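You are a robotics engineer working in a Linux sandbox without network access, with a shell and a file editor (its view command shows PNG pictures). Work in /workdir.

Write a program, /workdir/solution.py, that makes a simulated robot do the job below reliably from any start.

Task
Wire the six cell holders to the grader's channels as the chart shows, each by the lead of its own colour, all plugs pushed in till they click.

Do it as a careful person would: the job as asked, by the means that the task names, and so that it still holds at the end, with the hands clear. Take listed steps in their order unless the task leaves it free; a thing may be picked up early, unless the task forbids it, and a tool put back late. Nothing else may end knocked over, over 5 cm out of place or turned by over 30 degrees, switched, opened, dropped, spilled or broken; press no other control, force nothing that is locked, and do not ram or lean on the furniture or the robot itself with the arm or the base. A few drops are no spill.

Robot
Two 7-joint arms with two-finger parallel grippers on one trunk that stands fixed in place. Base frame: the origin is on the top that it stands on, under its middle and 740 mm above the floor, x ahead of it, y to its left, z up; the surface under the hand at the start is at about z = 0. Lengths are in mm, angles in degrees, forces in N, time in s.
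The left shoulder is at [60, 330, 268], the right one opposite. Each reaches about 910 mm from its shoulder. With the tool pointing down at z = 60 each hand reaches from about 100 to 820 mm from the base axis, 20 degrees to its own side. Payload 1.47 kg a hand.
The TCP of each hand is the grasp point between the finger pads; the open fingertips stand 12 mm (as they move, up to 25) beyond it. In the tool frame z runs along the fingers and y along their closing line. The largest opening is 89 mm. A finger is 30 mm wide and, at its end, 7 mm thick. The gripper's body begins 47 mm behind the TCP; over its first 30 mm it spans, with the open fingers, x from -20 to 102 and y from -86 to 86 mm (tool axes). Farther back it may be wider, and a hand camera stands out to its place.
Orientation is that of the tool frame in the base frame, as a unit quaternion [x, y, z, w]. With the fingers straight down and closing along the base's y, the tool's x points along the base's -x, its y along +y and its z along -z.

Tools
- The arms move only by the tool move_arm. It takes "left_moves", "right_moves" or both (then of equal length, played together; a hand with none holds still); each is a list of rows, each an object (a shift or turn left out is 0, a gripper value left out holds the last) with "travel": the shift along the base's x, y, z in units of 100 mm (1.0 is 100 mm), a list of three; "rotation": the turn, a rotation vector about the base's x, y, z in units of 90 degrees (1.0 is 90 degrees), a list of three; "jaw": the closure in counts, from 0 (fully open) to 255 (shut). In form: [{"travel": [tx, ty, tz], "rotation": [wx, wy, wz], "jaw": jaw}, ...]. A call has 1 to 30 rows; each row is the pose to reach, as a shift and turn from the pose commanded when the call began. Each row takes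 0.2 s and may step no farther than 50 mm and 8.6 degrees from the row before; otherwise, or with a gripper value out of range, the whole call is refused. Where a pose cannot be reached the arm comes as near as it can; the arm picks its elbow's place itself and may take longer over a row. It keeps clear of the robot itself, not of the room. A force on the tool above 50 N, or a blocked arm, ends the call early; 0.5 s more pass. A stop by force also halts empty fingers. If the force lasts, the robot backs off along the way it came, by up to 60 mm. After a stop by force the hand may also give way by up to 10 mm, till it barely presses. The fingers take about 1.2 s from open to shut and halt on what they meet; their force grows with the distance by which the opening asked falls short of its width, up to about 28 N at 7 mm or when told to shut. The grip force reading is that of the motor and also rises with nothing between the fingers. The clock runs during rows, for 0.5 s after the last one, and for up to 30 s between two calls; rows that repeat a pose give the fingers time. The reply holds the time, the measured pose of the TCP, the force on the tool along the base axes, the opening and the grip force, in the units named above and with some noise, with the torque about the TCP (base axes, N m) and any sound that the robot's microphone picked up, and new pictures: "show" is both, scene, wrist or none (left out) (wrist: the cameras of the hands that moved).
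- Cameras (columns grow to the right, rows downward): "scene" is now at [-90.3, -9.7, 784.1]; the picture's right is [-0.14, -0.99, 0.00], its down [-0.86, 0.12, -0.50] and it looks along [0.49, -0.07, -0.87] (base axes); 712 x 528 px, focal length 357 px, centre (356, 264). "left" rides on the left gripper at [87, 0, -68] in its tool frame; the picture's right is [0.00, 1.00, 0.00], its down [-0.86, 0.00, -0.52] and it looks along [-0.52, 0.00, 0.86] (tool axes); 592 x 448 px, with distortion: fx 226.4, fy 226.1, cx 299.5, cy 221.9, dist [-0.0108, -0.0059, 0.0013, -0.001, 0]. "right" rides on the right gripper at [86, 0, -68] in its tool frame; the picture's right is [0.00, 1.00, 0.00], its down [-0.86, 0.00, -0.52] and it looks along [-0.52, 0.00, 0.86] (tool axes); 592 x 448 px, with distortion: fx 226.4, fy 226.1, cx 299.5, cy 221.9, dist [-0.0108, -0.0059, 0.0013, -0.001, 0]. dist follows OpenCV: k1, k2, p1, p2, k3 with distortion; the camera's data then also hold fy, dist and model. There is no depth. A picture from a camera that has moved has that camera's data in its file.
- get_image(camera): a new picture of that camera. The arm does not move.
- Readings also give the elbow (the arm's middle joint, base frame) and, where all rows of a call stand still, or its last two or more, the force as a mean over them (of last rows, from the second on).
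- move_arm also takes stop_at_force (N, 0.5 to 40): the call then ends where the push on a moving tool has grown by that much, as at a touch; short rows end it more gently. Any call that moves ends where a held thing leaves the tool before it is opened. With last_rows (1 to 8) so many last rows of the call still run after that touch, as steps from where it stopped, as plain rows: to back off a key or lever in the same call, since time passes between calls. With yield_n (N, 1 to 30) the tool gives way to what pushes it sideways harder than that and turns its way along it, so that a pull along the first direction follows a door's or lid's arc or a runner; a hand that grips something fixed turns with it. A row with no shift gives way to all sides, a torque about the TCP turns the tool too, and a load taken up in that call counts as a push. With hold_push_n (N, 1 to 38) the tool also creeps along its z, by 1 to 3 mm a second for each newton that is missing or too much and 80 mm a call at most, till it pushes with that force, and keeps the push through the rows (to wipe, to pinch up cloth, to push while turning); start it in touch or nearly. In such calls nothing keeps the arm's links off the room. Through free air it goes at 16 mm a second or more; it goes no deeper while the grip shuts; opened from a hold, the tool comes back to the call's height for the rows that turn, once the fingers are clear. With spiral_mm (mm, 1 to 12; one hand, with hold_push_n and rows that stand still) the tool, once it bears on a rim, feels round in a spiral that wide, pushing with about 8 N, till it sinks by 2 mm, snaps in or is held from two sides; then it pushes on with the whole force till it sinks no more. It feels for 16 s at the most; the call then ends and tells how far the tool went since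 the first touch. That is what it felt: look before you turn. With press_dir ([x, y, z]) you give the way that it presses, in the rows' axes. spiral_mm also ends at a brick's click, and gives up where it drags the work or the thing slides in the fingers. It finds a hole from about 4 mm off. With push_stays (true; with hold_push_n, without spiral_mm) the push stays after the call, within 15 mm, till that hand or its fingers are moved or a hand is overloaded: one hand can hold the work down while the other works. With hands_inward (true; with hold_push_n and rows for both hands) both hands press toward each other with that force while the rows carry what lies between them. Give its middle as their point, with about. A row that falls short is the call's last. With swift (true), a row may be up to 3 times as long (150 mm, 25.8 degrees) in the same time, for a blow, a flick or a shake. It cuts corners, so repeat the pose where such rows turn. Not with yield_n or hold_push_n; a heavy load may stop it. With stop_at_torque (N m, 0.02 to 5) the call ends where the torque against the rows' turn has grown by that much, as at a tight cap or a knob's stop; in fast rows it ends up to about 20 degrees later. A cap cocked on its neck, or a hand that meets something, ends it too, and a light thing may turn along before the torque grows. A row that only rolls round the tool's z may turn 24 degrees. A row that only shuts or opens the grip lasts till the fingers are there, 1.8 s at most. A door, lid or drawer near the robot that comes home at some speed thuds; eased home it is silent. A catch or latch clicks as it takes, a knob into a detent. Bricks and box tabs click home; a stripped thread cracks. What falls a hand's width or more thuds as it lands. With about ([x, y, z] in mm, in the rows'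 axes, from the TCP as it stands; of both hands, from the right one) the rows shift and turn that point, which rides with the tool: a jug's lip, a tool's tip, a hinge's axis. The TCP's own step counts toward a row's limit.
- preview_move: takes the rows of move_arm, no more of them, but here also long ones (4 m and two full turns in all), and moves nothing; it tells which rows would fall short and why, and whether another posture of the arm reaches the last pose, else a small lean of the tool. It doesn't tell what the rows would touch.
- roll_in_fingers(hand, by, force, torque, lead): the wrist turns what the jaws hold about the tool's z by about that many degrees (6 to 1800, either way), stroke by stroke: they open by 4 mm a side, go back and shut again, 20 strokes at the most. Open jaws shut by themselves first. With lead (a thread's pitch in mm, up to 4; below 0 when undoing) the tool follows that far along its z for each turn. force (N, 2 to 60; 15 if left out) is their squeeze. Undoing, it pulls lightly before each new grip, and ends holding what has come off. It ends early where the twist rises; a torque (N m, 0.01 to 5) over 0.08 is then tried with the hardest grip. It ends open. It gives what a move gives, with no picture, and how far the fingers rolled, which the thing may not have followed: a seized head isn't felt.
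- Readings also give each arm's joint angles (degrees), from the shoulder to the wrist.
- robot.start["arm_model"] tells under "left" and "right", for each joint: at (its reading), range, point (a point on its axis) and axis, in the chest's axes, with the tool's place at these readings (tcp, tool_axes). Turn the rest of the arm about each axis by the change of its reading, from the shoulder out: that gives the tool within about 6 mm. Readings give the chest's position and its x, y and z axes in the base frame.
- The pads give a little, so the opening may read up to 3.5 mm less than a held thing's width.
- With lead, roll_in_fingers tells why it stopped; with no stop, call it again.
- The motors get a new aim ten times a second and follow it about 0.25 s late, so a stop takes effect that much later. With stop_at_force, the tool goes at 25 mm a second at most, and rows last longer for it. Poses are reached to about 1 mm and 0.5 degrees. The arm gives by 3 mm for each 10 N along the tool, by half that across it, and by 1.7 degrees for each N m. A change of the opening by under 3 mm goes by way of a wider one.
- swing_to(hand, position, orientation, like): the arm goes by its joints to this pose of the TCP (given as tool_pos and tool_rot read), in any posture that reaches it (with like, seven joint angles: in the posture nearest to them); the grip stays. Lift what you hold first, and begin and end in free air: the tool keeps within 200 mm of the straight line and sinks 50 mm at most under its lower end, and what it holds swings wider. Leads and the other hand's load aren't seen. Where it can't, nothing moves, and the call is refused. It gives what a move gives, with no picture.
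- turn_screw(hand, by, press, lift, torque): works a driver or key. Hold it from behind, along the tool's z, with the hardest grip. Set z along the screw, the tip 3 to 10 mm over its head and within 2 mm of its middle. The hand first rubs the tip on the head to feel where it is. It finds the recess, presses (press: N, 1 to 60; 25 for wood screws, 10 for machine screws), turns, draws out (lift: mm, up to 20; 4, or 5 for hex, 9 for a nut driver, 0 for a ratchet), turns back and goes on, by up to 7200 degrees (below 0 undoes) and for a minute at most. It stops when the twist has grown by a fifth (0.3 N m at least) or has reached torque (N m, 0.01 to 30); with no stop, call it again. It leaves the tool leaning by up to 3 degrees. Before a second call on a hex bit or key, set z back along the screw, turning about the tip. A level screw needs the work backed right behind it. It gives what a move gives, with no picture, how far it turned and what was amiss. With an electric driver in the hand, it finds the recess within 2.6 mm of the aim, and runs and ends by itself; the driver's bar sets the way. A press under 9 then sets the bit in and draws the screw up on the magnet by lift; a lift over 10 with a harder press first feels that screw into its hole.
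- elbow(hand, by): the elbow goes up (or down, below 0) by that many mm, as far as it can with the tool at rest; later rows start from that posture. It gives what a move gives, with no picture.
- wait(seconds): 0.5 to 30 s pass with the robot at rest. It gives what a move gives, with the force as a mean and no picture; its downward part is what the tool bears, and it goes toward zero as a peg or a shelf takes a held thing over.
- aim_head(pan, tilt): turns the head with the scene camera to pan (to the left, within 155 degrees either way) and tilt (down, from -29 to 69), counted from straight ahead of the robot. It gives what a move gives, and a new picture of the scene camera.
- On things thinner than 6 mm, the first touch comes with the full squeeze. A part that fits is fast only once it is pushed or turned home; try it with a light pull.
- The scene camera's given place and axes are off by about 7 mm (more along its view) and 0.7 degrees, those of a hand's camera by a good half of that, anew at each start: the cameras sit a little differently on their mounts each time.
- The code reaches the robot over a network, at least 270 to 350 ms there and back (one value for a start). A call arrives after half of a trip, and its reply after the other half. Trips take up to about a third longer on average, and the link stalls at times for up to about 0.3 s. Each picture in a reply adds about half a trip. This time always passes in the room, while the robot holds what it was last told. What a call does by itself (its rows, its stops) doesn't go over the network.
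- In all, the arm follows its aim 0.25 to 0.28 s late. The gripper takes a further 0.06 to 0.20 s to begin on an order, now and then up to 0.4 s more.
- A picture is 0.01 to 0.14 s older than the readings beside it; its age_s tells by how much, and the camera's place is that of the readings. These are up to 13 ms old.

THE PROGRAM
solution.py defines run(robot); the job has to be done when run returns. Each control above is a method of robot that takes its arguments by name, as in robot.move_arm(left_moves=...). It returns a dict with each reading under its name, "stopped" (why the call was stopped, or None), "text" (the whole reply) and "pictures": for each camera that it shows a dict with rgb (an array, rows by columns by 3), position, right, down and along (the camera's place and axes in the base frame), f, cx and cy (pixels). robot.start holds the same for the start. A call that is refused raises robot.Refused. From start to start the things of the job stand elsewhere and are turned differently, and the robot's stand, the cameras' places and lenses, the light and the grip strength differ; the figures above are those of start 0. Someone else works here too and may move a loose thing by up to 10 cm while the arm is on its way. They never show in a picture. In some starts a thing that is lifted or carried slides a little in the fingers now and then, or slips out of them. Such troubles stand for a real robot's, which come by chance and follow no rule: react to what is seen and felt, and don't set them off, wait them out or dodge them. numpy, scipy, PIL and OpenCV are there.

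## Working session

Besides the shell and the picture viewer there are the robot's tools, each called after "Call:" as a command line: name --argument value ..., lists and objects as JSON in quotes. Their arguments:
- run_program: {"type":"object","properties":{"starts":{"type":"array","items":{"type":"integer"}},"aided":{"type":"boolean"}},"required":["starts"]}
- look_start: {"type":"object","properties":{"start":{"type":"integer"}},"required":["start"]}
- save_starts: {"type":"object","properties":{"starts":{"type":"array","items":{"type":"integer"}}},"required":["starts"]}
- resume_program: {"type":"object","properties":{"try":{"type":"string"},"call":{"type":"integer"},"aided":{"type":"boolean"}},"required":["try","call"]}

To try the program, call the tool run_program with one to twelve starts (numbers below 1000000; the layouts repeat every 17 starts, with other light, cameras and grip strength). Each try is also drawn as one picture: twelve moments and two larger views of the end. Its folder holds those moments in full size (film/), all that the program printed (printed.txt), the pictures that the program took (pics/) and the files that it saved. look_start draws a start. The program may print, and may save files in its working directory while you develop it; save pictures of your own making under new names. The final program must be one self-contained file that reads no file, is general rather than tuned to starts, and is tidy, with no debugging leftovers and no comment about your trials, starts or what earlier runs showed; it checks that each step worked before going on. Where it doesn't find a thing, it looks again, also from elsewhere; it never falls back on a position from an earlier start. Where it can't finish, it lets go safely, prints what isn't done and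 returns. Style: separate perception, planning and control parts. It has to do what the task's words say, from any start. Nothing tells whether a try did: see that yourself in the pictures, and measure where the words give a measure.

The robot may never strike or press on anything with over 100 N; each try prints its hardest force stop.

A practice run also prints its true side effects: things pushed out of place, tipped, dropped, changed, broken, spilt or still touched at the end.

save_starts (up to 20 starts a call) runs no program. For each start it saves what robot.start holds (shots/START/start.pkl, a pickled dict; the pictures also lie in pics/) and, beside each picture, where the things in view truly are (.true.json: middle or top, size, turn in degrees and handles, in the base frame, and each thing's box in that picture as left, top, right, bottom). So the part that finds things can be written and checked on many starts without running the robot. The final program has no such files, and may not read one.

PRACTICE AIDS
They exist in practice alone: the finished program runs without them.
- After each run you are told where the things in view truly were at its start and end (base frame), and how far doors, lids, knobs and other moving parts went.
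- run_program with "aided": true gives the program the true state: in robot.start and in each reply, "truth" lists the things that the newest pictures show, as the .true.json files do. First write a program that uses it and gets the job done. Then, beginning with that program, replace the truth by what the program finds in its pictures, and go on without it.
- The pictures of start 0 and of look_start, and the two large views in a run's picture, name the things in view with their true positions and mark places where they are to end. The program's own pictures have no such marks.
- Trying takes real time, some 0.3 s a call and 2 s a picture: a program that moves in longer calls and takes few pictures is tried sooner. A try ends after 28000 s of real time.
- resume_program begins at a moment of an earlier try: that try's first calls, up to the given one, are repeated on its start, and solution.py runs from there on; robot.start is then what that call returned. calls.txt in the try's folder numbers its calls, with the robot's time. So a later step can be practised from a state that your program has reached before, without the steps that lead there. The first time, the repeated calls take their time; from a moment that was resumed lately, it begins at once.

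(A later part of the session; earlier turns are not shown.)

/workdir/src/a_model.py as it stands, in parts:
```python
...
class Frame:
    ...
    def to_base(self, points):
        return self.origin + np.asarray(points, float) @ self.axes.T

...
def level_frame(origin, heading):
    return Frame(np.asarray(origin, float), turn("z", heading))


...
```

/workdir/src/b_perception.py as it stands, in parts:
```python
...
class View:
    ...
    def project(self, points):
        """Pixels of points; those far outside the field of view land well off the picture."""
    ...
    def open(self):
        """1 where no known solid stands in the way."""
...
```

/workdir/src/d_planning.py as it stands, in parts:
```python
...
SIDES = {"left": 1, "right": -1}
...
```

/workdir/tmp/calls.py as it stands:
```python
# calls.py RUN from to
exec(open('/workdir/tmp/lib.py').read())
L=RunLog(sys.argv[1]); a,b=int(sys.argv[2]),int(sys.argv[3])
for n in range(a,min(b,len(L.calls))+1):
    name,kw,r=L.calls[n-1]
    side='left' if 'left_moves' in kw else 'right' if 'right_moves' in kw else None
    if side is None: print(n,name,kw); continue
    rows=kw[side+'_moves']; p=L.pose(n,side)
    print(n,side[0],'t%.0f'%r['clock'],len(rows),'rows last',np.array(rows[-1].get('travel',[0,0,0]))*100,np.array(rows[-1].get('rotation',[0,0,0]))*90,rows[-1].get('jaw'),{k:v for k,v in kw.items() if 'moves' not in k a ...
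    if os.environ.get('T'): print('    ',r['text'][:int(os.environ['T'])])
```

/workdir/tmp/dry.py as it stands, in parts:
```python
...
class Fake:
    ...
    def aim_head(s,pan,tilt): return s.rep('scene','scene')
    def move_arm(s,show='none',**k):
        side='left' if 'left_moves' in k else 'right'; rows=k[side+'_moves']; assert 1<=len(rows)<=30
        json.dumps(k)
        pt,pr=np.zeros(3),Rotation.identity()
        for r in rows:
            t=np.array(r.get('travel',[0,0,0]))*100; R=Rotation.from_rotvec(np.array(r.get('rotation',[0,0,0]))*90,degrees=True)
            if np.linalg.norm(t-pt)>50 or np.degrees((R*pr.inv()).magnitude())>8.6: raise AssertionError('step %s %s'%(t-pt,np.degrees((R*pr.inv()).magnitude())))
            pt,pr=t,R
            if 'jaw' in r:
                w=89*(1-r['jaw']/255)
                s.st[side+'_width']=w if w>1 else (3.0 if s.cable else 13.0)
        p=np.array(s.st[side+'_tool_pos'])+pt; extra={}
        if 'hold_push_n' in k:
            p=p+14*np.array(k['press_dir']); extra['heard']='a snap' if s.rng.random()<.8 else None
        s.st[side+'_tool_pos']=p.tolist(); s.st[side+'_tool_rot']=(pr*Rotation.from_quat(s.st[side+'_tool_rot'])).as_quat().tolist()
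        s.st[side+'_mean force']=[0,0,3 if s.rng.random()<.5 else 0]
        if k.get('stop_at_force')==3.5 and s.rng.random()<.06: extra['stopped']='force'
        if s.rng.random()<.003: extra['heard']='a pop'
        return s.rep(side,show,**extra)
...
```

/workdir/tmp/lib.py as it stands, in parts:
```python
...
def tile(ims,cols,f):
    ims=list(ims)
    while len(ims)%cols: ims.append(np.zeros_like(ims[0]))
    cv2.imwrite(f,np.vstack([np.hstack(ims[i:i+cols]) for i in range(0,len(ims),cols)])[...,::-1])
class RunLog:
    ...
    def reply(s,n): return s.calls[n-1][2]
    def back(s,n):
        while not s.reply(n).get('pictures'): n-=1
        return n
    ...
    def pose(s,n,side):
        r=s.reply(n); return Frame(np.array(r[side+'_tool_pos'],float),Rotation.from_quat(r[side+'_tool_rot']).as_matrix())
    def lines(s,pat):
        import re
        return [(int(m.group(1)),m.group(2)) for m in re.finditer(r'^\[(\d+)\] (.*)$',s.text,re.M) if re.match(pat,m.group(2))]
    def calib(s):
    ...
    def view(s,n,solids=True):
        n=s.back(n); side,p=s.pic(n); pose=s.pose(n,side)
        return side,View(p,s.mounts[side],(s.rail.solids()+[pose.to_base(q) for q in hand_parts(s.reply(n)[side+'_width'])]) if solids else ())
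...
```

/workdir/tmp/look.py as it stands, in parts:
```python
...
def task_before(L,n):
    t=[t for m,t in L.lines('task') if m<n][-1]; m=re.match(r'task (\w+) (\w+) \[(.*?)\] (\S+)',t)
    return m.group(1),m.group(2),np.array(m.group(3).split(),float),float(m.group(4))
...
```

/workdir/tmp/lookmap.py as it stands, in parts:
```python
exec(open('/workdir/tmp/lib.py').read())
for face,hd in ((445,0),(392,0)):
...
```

View /workdir/tmp/a.png

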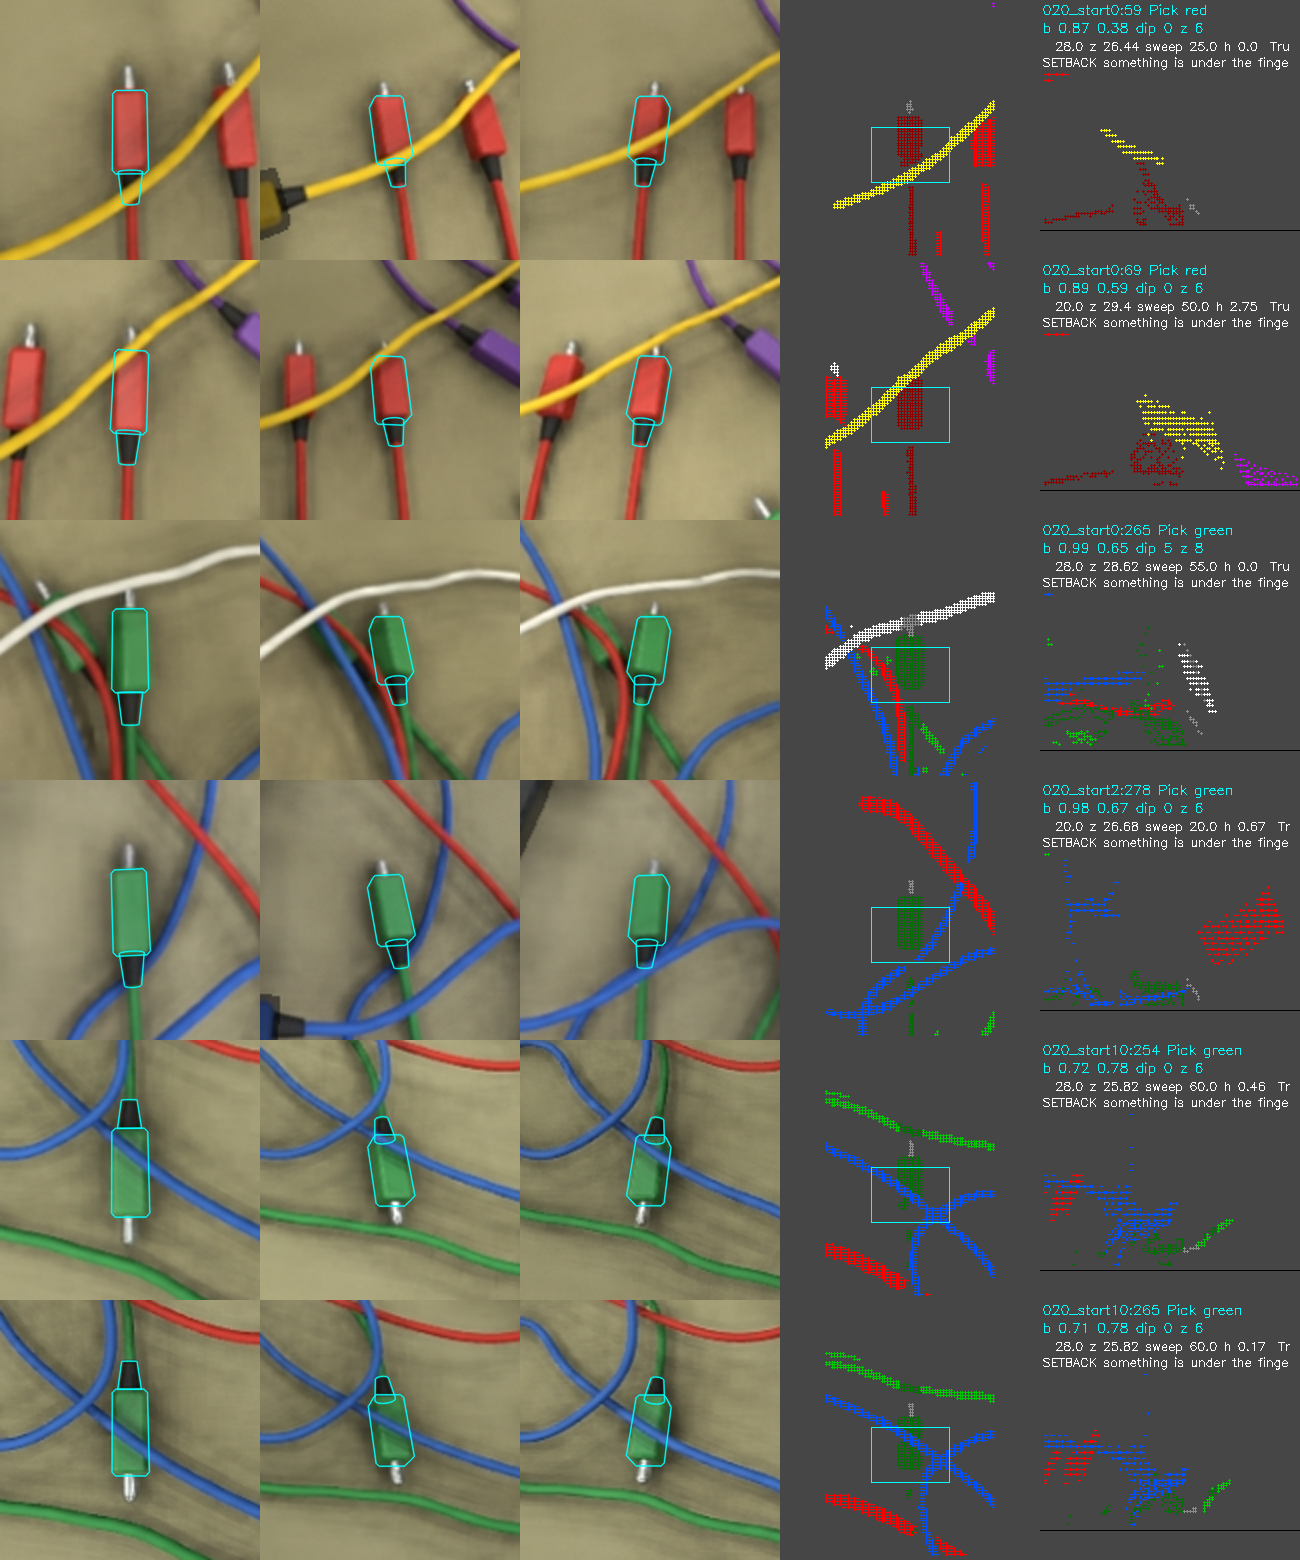

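```bash
cd /workdir && cat > tmp/t.py <<'E'
exec(open('/workdir/tmp/lib.py').read())
L=RunLog(sys.argv[1]); a,b=map(int,sys.argv[2:4])
cmd={s:np.array(L.start[s+'_tool_pos'],float) for s in SIDES}; prev=dict(cmd)
for n,(name,kw,r) in enumerate(L.calls,1):
    side='left' if 'left_moves' in kw else 'right' if 'right_moves' in kw else kw.get('hand')
    if side is None: continue
    m=np.array(r[side+'_tool_pos'])
    if name!='move_arm': cmd[side]=m; prev[side]=m; continue
    t=np.array(kw[side+'_moves'][-1].get('travel',[0,0,0]))*100
    cmd[side]=cmd[side]+t
    if a<=n<=b: print(n,side[0],len(kw[side+'_moves']),'step',t,'| meas-accum',m-cmd[side],'| meas-(prevmeas+t)',m-prev[side]-t,'STOP' if r['stopped'] else '','push' if 'hold_push_n' in kw else '', 'slow' if 'stop_at_force' in kw else '')
    if r['stopped'] or 'hold_push_n' in kw: cmd[side]=m
    prev[side]=m
print(L.reply(260)['text'])
E
python tmp/t.py 020_start10 235 275
```

```text
235 r 1 step [-0.6  1.4 -0.2] | meas-accum [ 1.4 -0.   0.6] | meas-(prevmeas+t) [-0.7  0.3  1.3]   
236 r 1 step [ 0.7 -0.3 -1.3] | meas-accum [ 1.6 -0.8  0.7] | meas-(prevmeas+t) [ 0.3 -0.8  0.1]   
237 r 4 step [ -0.3   0.8 -16.1] | meas-accum [ 1.9 -1.9  0.9] | meas-(prevmeas+t) [ 0.3 -1.1  0.3]   slow
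238 r 1 step [0 0 0] | meas-accum [ 2.  -1.9  1.2] | meas-(prevmeas+t) [0.1 0.  0.3]   
239 r 3 step [ 0.   0.  73.6] | meas-accum [1.8 0.  3.5] | meas-(prevmeas+t) [-0.2  1.9  2.3]   slow
240 r 16 step [  61.7 -166.6   -2.3] | meas-accum [ 1.4 -1.   1.2] | meas-(prevmeas+t) [-0.4 -1.  -2.3]   slow
241 r 1 step [0 0 0] | meas-accum [ 1.3 -0.7  1.1] | meas-(prevmeas+t) [-0.1  0.3 -0.1]   
242 r 3 step [71.6  0.7  2.4] | meas-accum [3.7 0.3 2.8] | meas-(prevmeas+t) [2.4 1.  1.7]   slow
243 r 2 step [ -2.4  -1.  -43.9] | meas-accum [ 0.5 -0.9  1.8] | meas-(prevmeas+t) [-3.2 -1.2 -1.1]   slow
244 r 1 step [3.2 1.2 1.1] | meas-accum [1.8 0.  1.4] | meas-(prevmeas+t) [ 1.2  1.  -0.4]   
245 r 1 step [-1.2 -1.   0.4] | meas-accum [ 0.7 -1.   2.2] | meas-(prevmeas+t) [-1.1 -1.   0.7]   
246 r 15 step [0 0 0] | meas-accum [18.7 -0.3  1.3] | meas-(prevmeas+t) [18.   0.7 -0.9] STOP push 
247 r 1 step [0 0 0] | meas-accum [0.1 0.  0. ] | meas-(prevmeas+t) [0.1 0.  0. ]   
248 r 3 step [ 0.   0.  72.4] | meas-accum [-0.2  1.9 -0.1] | meas-(prevmeas+t) [-0.3  1.9 -0.1]   
249 r 6 step [-109.3  106.9  122. ] | meas-accum [-3.  -3.6 -1. ] | meas-(prevmeas+t) [-2.8 -5.5 -0.9]   
251 r 12 step [ -24.2 -504.    68.8] | meas-accum [-0.9  0.1  0.6] | meas-(prevmeas+t) [-0.9  0.1  0.6]   
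252 l 11 step [  83.8 -326.1 -209.6] | meas-accum [ 1.5  1.  -0.7] | meas-(prevmeas+t) [ 1.5  0.4 -1.1]   
253 l 5 step [-88.2 -20.   12.5] | meas-accum [-1.8  2.6 -2. ] | meas-(prevmeas+t) [-3.3  1.6 -1.3]   
254 l 4 step [ 88.8 -70.8   1.3] | meas-accum [-1.5  1.  -0.4] | meas-(prevmeas+t) [ 0.3 -1.6  1.5]   
255 l 4 step [-89.6 -21.6 -47.6] | meas-accum [-5.6  1.4  2. ] | meas-(prevmeas+t) [-4.1  0.4  2.5]   
256 l 2 step [  4.1  -0.4 -36.5] | meas-accum [-2.3  1.6  0.6] | meas-(prevmeas+t) [ 3.4  0.2 -1.4]   
257 l 1 step [-3.4 -0.2  1.4] | meas-accum [-1.2  0.8  0.4] | meas-(prevmeas+t) [ 1.1 -0.8 -0.2]   
258 l 1 step [-1.1  0.8  0.2] | meas-accum [-1.3  1.7  0.9] | meas-(prevmeas+t) [-0.   0.9  0.5]   
259 l 4 step [  0.   -0.9 -16.5] | meas-accum [-0.1  0.3  0.2] | meas-(prevmeas+t) [ 1.2 -1.3 -0.7]   slow
260 l 13 step [36.6 48.   0.7] | meas-accum [-25.3 -30.2  -0.8] | meas-(prevmeas+t) [-25.2 -30.6  -0.9] STOP  slow
261 l 4 step [  0.    0.  105.1] | meas-accum [ 1.6 -0.5  0.2] | meas-(prevmeas+t) [ 1.6 -0.5  0.2]   
262 l 10 step [ 20.4 -28.9 121.7] | meas-accum [ 1.5 -1.  -1. ] | meas-(prevmeas+t) [-0.1 -0.5 -1.2]   
263 l 10 step [  68.4  127.5 -140.3] | meas-accum [ 0.6 -0.4  0.5] | meas-(prevmeas+t) [-0.9  0.6  1.5]   
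264 l 4 step [-86.6 -15.5  10. ] | meas-accum [1.3 1.2 2.8] | meas-(prevmeas+t) [0.7 1.6 2.3]   
265 l 4 step [ 81.  -75.3  -2.3] | meas-accum [-0.2 -1.7  1.9] | meas-(prevmeas+t) [-1.5 -2.9 -0.9]   
266 l 4 step [-90.2 -16.4 -45.2] | meas-accum [-1.1  1.3  1.2] | meas-(prevmeas+t) [-1.   3.1 -0.7]   
267 l 2 step [  1.   -3.1 -33.3] | meas-accum [0.7 0.5 1. ] | meas-(prevmeas+t) [ 1.8 -0.8 -0.2]   
268 l 1 step [-1.8  0.8  0.2] | meas-accum [-0.1 -0.2 -0.2] | meas-(prevmeas+t) [-0.8 -0.6 -1.2]   
269 l 1 step [0.8 0.6 1.2] | meas-accum [-0.5 -0.8 -0.2] | meas-(prevmeas+t) [-0.5 -0.6 -0. ]   
270 l 4 step [  0.5   0.6 -16. ] | meas-accum [-0.  -0.9  1.1] | meas-(prevmeas+t) [ 0.5 -0.1  1.4]   slow
271 l 12 step [39.6 44.7 -1.4] | meas-accum [-6.9 -8.4  0.4] | meas-(prevmeas+t) [-6.9 -7.4 -0.7] STOP  slow
272 l 4 step [  0.    0.  104.9] | meas-accum [-1.5 -0.2  0.7] | meas-(prevmeas+t) [-1.5 -0.2  0.7]   
273 l 9 step [ -2.5 -54.5 121.2] | meas-accum [ 0.8 -2.3  0.8] | meas-(prevmeas+t) [ 2.3 -2.1  0.1]   
274 l 13 step [  71.7  157.9 -141.6] | meas-accum [-0.3 -0.4  0.1] | meas-(prevmeas+t) [-1.1  1.9 -0.7]   
275 l 4 step [-75.2 -47.3  12.2] | meas-accum [ 0.8 -0.4 -0.1] | meas-(prevmeas+t) [ 1.1 -0.  -0.2]   
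clock: 691.4
left_tool_pos: [295.1, 49.3, 24.9]
left_tool_rot: [-0.432, 0.902, 0.001, -0.002]
left_force: [-0.4, -0.2, 0.6]
left_ft_torque: [0.0, 0.0, -0.02]
left_width: 28.0
left_finger_force: 0.1
left_joint angles: [39.2, 5.9, 10.4, 150.5, -2.3, 23.9, -77.2]
left_elbow: [118.0, 269.4, 555.7]
right_tool_pos: [289.2, -470.0, 320.7]
right_tool_rot: [0.501, 0.866, -0.002, 0.001]
right_force: [0.0, -0.5, -0.1]
right_ft_torque: [0.01, 0.0, 0.0]
right_width: 88.8
right_finger_force: 0.0
right_joint angles: [32.2, -59.3, -36.2, 134.4, -31.1, 98.0, -113.0]
right_elbow: [-119.9, -478.6, 458.8]
left joints allow a turn about the tool's z of: [100.0, -260.0]
chest position: [0.0, 0.0, 268.0]
chest axes: [[1.0, 0.0, 0.0], [0.0, 1.0, 0.0], [0.0, 0.0, 1.0]]
head pan, tilt: [-4.9, 55.0]
stopped in row 6 (left hand): the force on the tool changed by as much as was asked; the commanded pose now lies on the row's line, as far along as the tool got
```

```bash
cd /workdir && cat > tmp/ov.py <<'E'
# ov.py out cols run:call,call ...  overviews with the plugs found and the task's target
exec(open('/workdir/tmp/lib.py').read())
import re
ims=[]; sc=float(os.environ.get('S',1.25))
for a in sys.argv[3:]:
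    d,ns=a.split(':'); L=RunLog('runs/'+d); L.calib()
    for n in map(int,ns.split(',')):
        side,v=L.view(n,False); im=cv2.resize(v.rgb,None,fx=sc,fy=sc,interpolation=cv2.INTER_CUBIC)
        for m,t in L.lines('plugs'):
            if m==n or L.back(m)==L.back(n):
                for c,x,y,h,b in eval(t[6:]):
                    f=level_frame([x,y,6.5],h); p=(v.project(f.to_base([[0,0,0],[30,0,0]]))+.5)*sc
                    cv2.line(im,tuple(p[0].astype(int)),tuple(p[1].astype(int)),(0,0,0),1,cv2.LINE_AA)
        for m,t in L.lines('task'):
            if m==n:
                p=np.array(re.search(r'\[(.*?)\]',t)[1].split(),float); cv2.circle(im,tuple(((v.project(p)+.5)*sc).astype(int)),int(11*sc),(0,255,255),1,cv2.LINE_AA)
        im=im[::-1,::-1][int(110*sc):].copy(); cv2.putText(im,'%s:%d'%(d,n),(4,16),0,0.55,(0,255,255),2); ims.append(im)
tile(ims,int(sys.argv[2]),sys.argv[1])
E
S=1 python tmp/ov.py tmp/a.png 3 020_start2:38,82,151 020_start9:39 020_start0:157 020_start1:200 020_start4:105,240 020_start5:150 020_start7:207,285 020_start8:172
```

```text
(no output)
```

View /workdir/tmp/a.png

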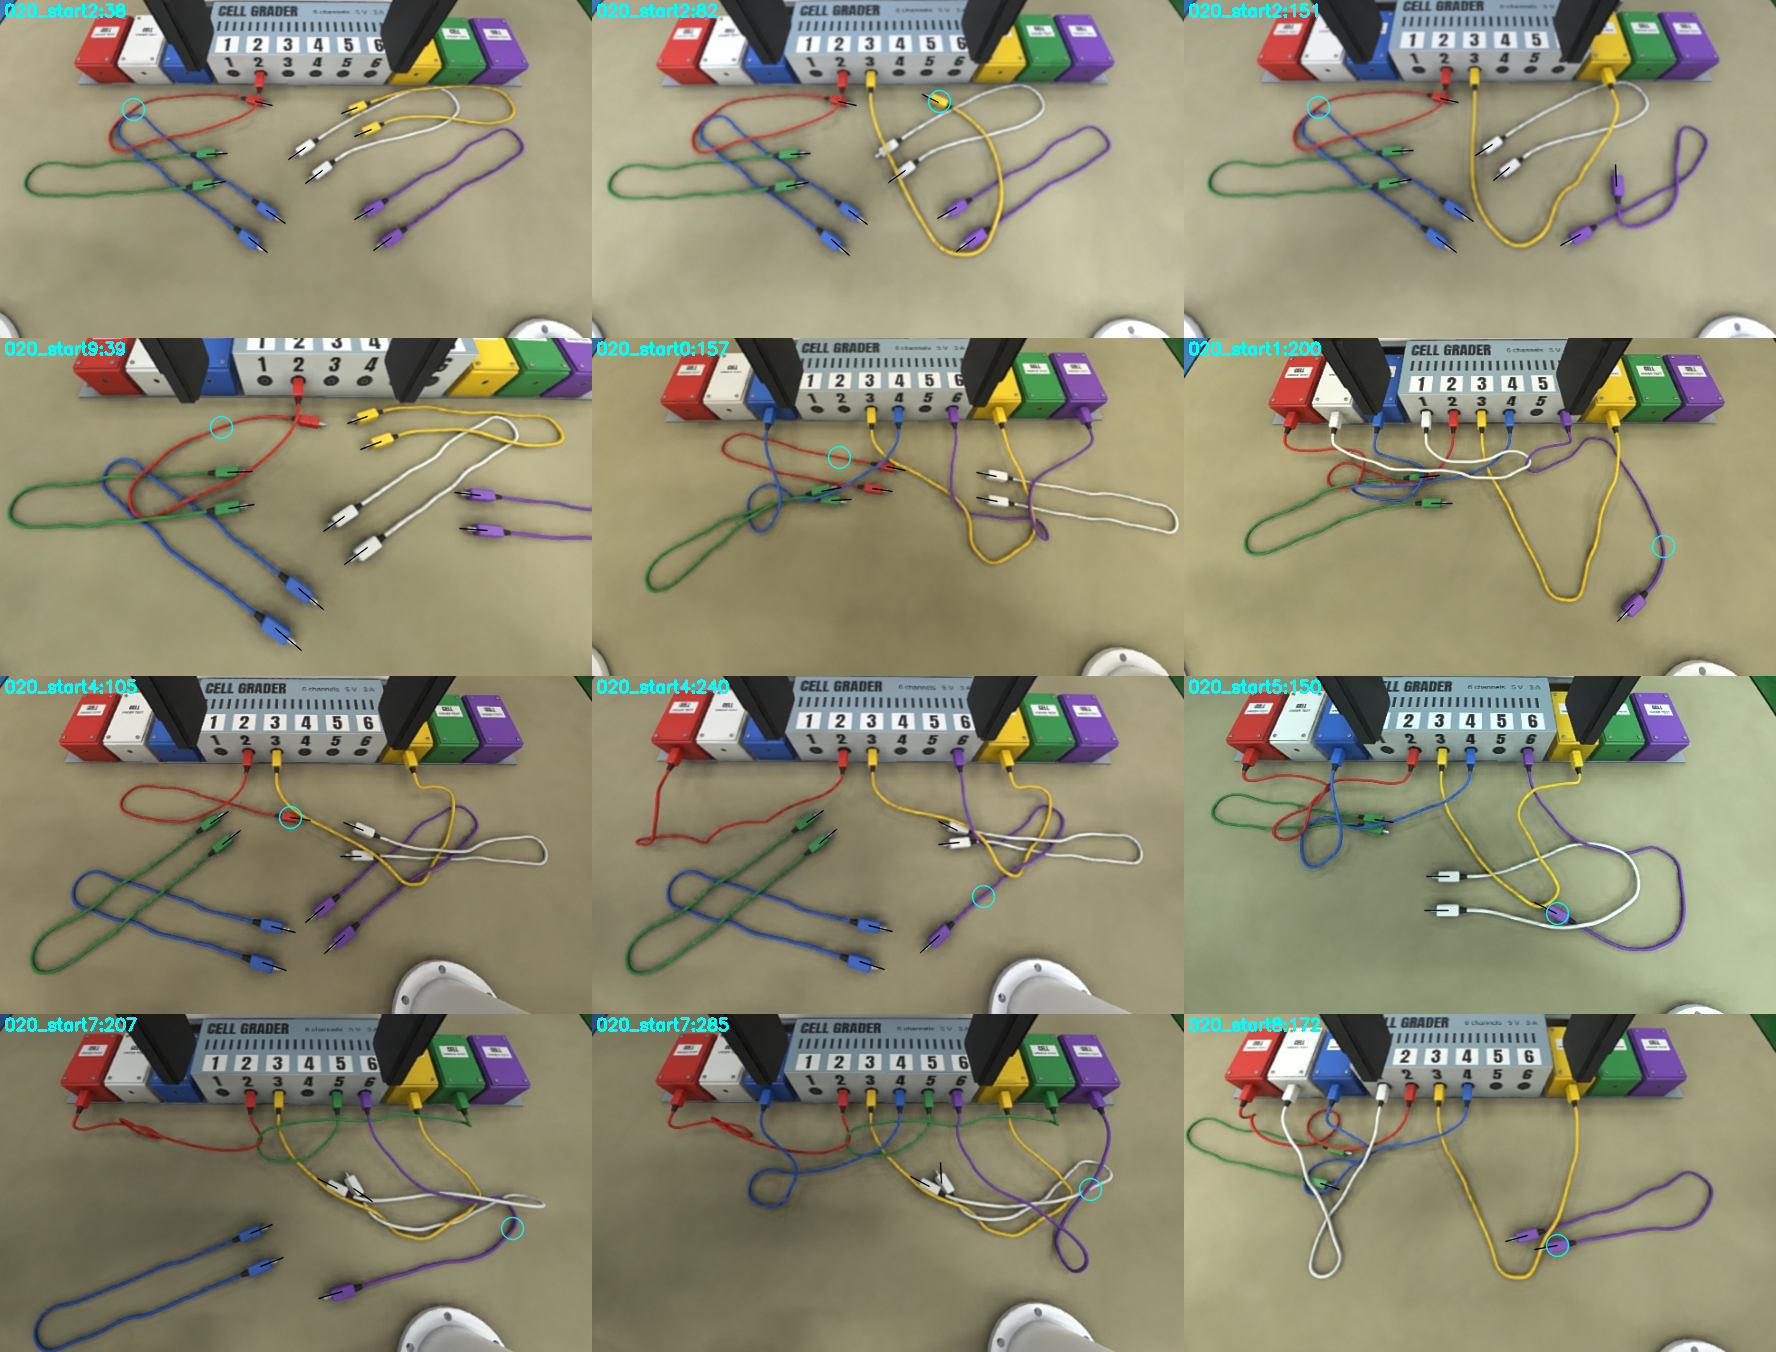

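```bash
cd /workdir && python tmp/look.py tmp/a.png runs/020_start0:349 runs/020_start6:78 runs/020_start7:44 runs/020_start10:126 runs/020_start11:124,249; S=0.9 python tmp/ov.py tmp/b.png 4 020_start0:345,364 020_start6:74,100 020_start7:40,56 020_start10:122,140 020_start11:121,138,245,263; for a in "020_start0 355 361" "020_start6 85 96" "020_start7 49 53" "020_start10 132 137" "020_start11 130 135" "020_start11 255 260"; do W=20 python tmp/calls.py $a | sed -e 's/rows last//' -e "s/{'stop_at_force': /{/" | cut -c1-170; echo; done
```

```text
355 r t1031 3  [ 0.   0.  72.5] [ 0. -0.  0.] None {3.5} -> [376.6  -3.2 100.5] [-213.1   -0.2   -0.1] w 13.1 F [0.6, -1.4, -1.1]   
356 r t1044 13  [ -38.1 -301.1   -0.5] [-0.   0.2 33.1] None {3.5} -> [ 337.3 -285.3   99. ] [-181.8   -0.2    0.2] w 13.1 F [0.2, 2.5, -0.6]  stopped in row 13 (r 
357 r t1046 4  [0 0 0] [0 0 0] None {} -> [ 337.3 -285.2   98.9] [-181.8   -0.2    0.2] w 13.1 F [0.9, 2.5, -1.1]   
358 r t1060 15  [ 37.3 282.5 -57.4] [  0.4  -0.3 -31.3] None {7.0} -> [375.   -5.1  42.1] [-213.    -0.2   -0.5] w 12.7 F [0.8, -1.3, 1.4]   
359 r t1062 3  [  0.    0.  -12.6] [-0. -0.  0.] None {4} -> [376.   -3.6  30. ] [-213.    -0.1   -0.5] w 12.7 F [1.0, -0.3, 3.3]   
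360 r t1063 1  [0 0 0] [0 0 0] 189 {} -> [374.8  -4.4  29.4] [-213.    -0.1   -0.5] w 22.6 F [-0.3, -1.4, 1.0]   
361 r t1065 4  [  0.    0.  100.6] [-0. -0.  0.] None {} -> [375.3  -3.8 128.4] [-213.    -0.2   -0.5] w 23.4 F [-0.5, 0.9, 0.0]   

85 l t244 1  [0 0 0] [0 0 0] 255 {} -> [347.4 -48.1  26. ] [98.9  0.2 -0. ] w 13.3 F [0.2, -0.9, 0.7]   
86 l t248 3  [ 0.  0. 74.] [0. 0. 0.] None {3.5} -> [347.4 -48.   99.7] [98.9  0.2 -0. ] w 12.9 F [0.8, 0.4, -0.7]   
87 l t252 13  [-10.9 310.7   0.3] [-0.1 -0.1 81.2] None {3.5} -> [345.1  24.4  99.3] [118.4  -0.3   0.2] w 12.8 F [0.2, -1.0, -0.9]  stopped in row 4 (le 
88 l t254 4  [0 0 0] [0 0 0] None {} -> [345.4  24.1  99.3] [118.4   0.1  -0.1] w 12.8 F [0.2, -0.3, 0.2]   
89 l t256 10  [ -8.9 238.6   0.7] [-0.1 -0.  61.7] None {3.5} -> [344.4  41.6 101.1] [123.8   0.   -0.3] w 12.8 F [0.0, -0.2, -0.3]  stopped in row 2 (le 
90 l t257 4  [0 0 0] [0 0 0] None {} -> [343.6  41.5 100. ] [124.3   0.4   0.1] w 12.8 F [0.3, -1.8, 0.3]   
91 l t259 9  [ -7.1 221.2   0. ] [-0.1 -0.4 55.8] None {3.5} -> [342.9  61.1  99.4] [129.9  -0.    0.1] w 12.8 F [0.7, -1.1, -0.1]  stopped in row 2 (le 
92 l t261 4  [0 0 0] [0 0 0] None {} -> [343.2  60.9  99.2] [130.5  -0.2   0.2] w 12.8 F [0.2, -1.5, -0.5]   
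93 l t263 9  [ -6.7 201.8   0.8] [ 0.2  0.1 49.6] None {3.5} -> [343.3  77.1 101.3] [135.6  -0.5   0. ] w 12.8 F [0.3, -2.0, -0.2]  stopped in row 2 (le 
94 l t264 4  [0 0 0] [0 0 0] None {} -> [342.5  77.2 100.6] [136.1   0.1   0.1] w 12.8 F [1.1, -2.3, -0.5]   
95 l t273 9  [   4.9 -125.3  -60.6] [  0.2  -0.1 -37.2] None {7.0} -> [347.4 -49.8  40.2] [98.8  0.2 -0.1] w 13.3 F [0.0, 0.0, -0.4]   
96 l t274 3  [  0.    0.  -12.8] [ 0. -0. -0.] None {4} -> [348.6 -48.7  27.5] [98.8  0.1 -0.2] w 12.9 F [-0.6, 1.1, 0.1]   

49 r t147 1  [0 0 0] [0 0 0] 255 {} -> [ 353.6 -211.4   29.8] [-81.    0.2  19.3] w 14.1 F [0.4, -0.2, 4.0]   
50 r t149 3  [ 0.   0.  70.2] [-0.  0.  0.] None {3.5} -> [ 353.5 -211.5   31.2] [-81.    0.3  19. ] w 13.0 F [-0.3, 0.4, 3.2]  stopped in row 1 (ri 
51 r t150 4  [0 0 0] [0 0 0] None {} -> [ 353.6 -211.3   31.2] [-81.    0.2  19.1] w 13.0 F [0.7, -0.4, 3.1]   
52 r t152 1  [ 0.  -0.1 12.6] [ 0.  -0.2 -0. ] None {7.0} -> [ 353.7 -211.5   42.3] [-81.    0.1  19.2] w 13.0 F [-0.4, 0.0, 1.3]   
53 r t154 3  [  0.    0.  -12.2] [ 0.  0. -0.] None {4} -> [ 353.1 -211.9   31.1] [-81.1   0.2  19.1] w 13.0 F [-0.2, 0.2, 2.2]  stopped in row 3 (ri 

132 r t355 9  [-10.  -39.2  -0.8] [ 0.2 -0.  -0.1] None {5} -> [ 220.6 -142.3   28.1] [-102.5   -0.4    0.3] w 27.9 F [2.5, 2.5, 0.9]   
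133 r t357 1  [0 0 0] [0 0 0] 255 {} -> [ 219.5 -142.3   28.1] [-102.2   -0.3    0.1] w 13.1 F [1.8, 1.9, 1.8]   
134 r t360 3  [ 0.   0.  71.9] [-0. -0.  0.] None {3.5} -> [ 218.  -142.6   89.8] [-102.6   -0.4    0.2] w 13.1 F [3.1, 2.0, -0.6]  stopped in row 3 (ri 
135 r t362 4  [0 0 0] [0 0 0] None {} -> [ 218.  -142.6   89.8] [-102.6   -0.4    0.2] w 13.1 F [3.8, 1.9, -0.8]   
136 r t365 3  [  1.5   0.3 -47.7] [-0.1  0.1  0.4] None {7.0} -> [ 219.8 -143.1   42.5] [-101.9   -0.1   -0.2] w 13.1 F [0.6, 0.4, 1.1]   
137 r t366 3  [  0.    0.  -13.4] [ 0. -0. -0.] None {4} -> [ 219.9 -142.8   29.8] [-101.9   -0.1   -0.2] w 13.1 F [0.7, 0.5, -0.1]   

130 r t366 1  [0 0 0] [0 0 0] 255 {} -> [ 213.8 -224.1   26.4] [-116.7   -0.4   -0. ] w 13.2 F [0.6, 1.1, 0.3]   
131 r t369 3  [ 0.   0.  73.6] [-0. -0.  0.] None {3.5} -> [ 214.9 -223.8  100. ] [-116.7   -0.4    0.1] w 13.2 F [2.1, 2.0, -1.0]   
132 r t371 4  [0 0 0] [0 0 0] None {} -> [ 214.9 -223.8  100. ] [-116.7   -0.4   -0. ] w 13.2 F [3.2, 0.6, -1.2]   
133 r t375 4  [ -1.1  -0.3 -59.6] [-0. -0.  0.] None {7.0} -> [ 212.6 -224.2   42.2] [-116.8   -0.3   -0.1] w 13.2 F [1.0, 0.5, -0.3]   
134 r t376 3  [  0.    0.  -14.6] [0. 0. 0.] None {4} -> [ 212.6 -224.    26.8] [-116.8   -0.2   -0.1] w 13.2 F [0.2, 1.6, -0.6]   
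135 r t378 1  [0 0 0] [0 0 0] 189 {} -> [ 213.3 -224.    26.4] [-116.9   -0.4    0.1] w 23.0 F [3.5, 1.3, 0.2]   

255 l t747 1  [0 0 0] [0 0 0] 255 {} -> [ 313.3 -133.6   27. ] [81.  -0.2  7.1] w 13.1 F [0.0, 0.1, 0.3]   
256 l t750 3  [ 0.  0. 73.] [-0.  0. -0.] None {3.5} -> [ 312.9 -132.6   97. ] [81.  -0.2  7. ] w 13.1 F [0.0, 0.2, 0.2]   
257 l t757 13  [ 25.7 134.8   3. ] [ -5.6  -5.1 -80.9] None {3.5} -> [339.1   0.9 102.9] [0.3 0.1 0.1] w 13.1 F [0.5, -2.0, -1.7]   
258 l t758 4  [0 0 0] [0 0 0] None {} -> [338.8   0.8 102.9] [0.3 0.1 0.1] w 13.1 F [0.9, -2.6, -1.9]   
259 l t767 16  [ -25.5 -134.4  -61.9] [ 5.5  5.1 80.5] None {7.0} -> [ 314.2 -132.2   39.3] [80.8 -0.2  6.8] w 13.1 F [-0.2, -0.4, -0.1]   
260 l t768 2  [  0.    0.  -11.7] [-0. -0.  0.] None {4} -> [ 313.  -133.6   28.9] [80.8 -0.2  6.8] w 13.1 F [0.8, -0.1, 0.2]   
```

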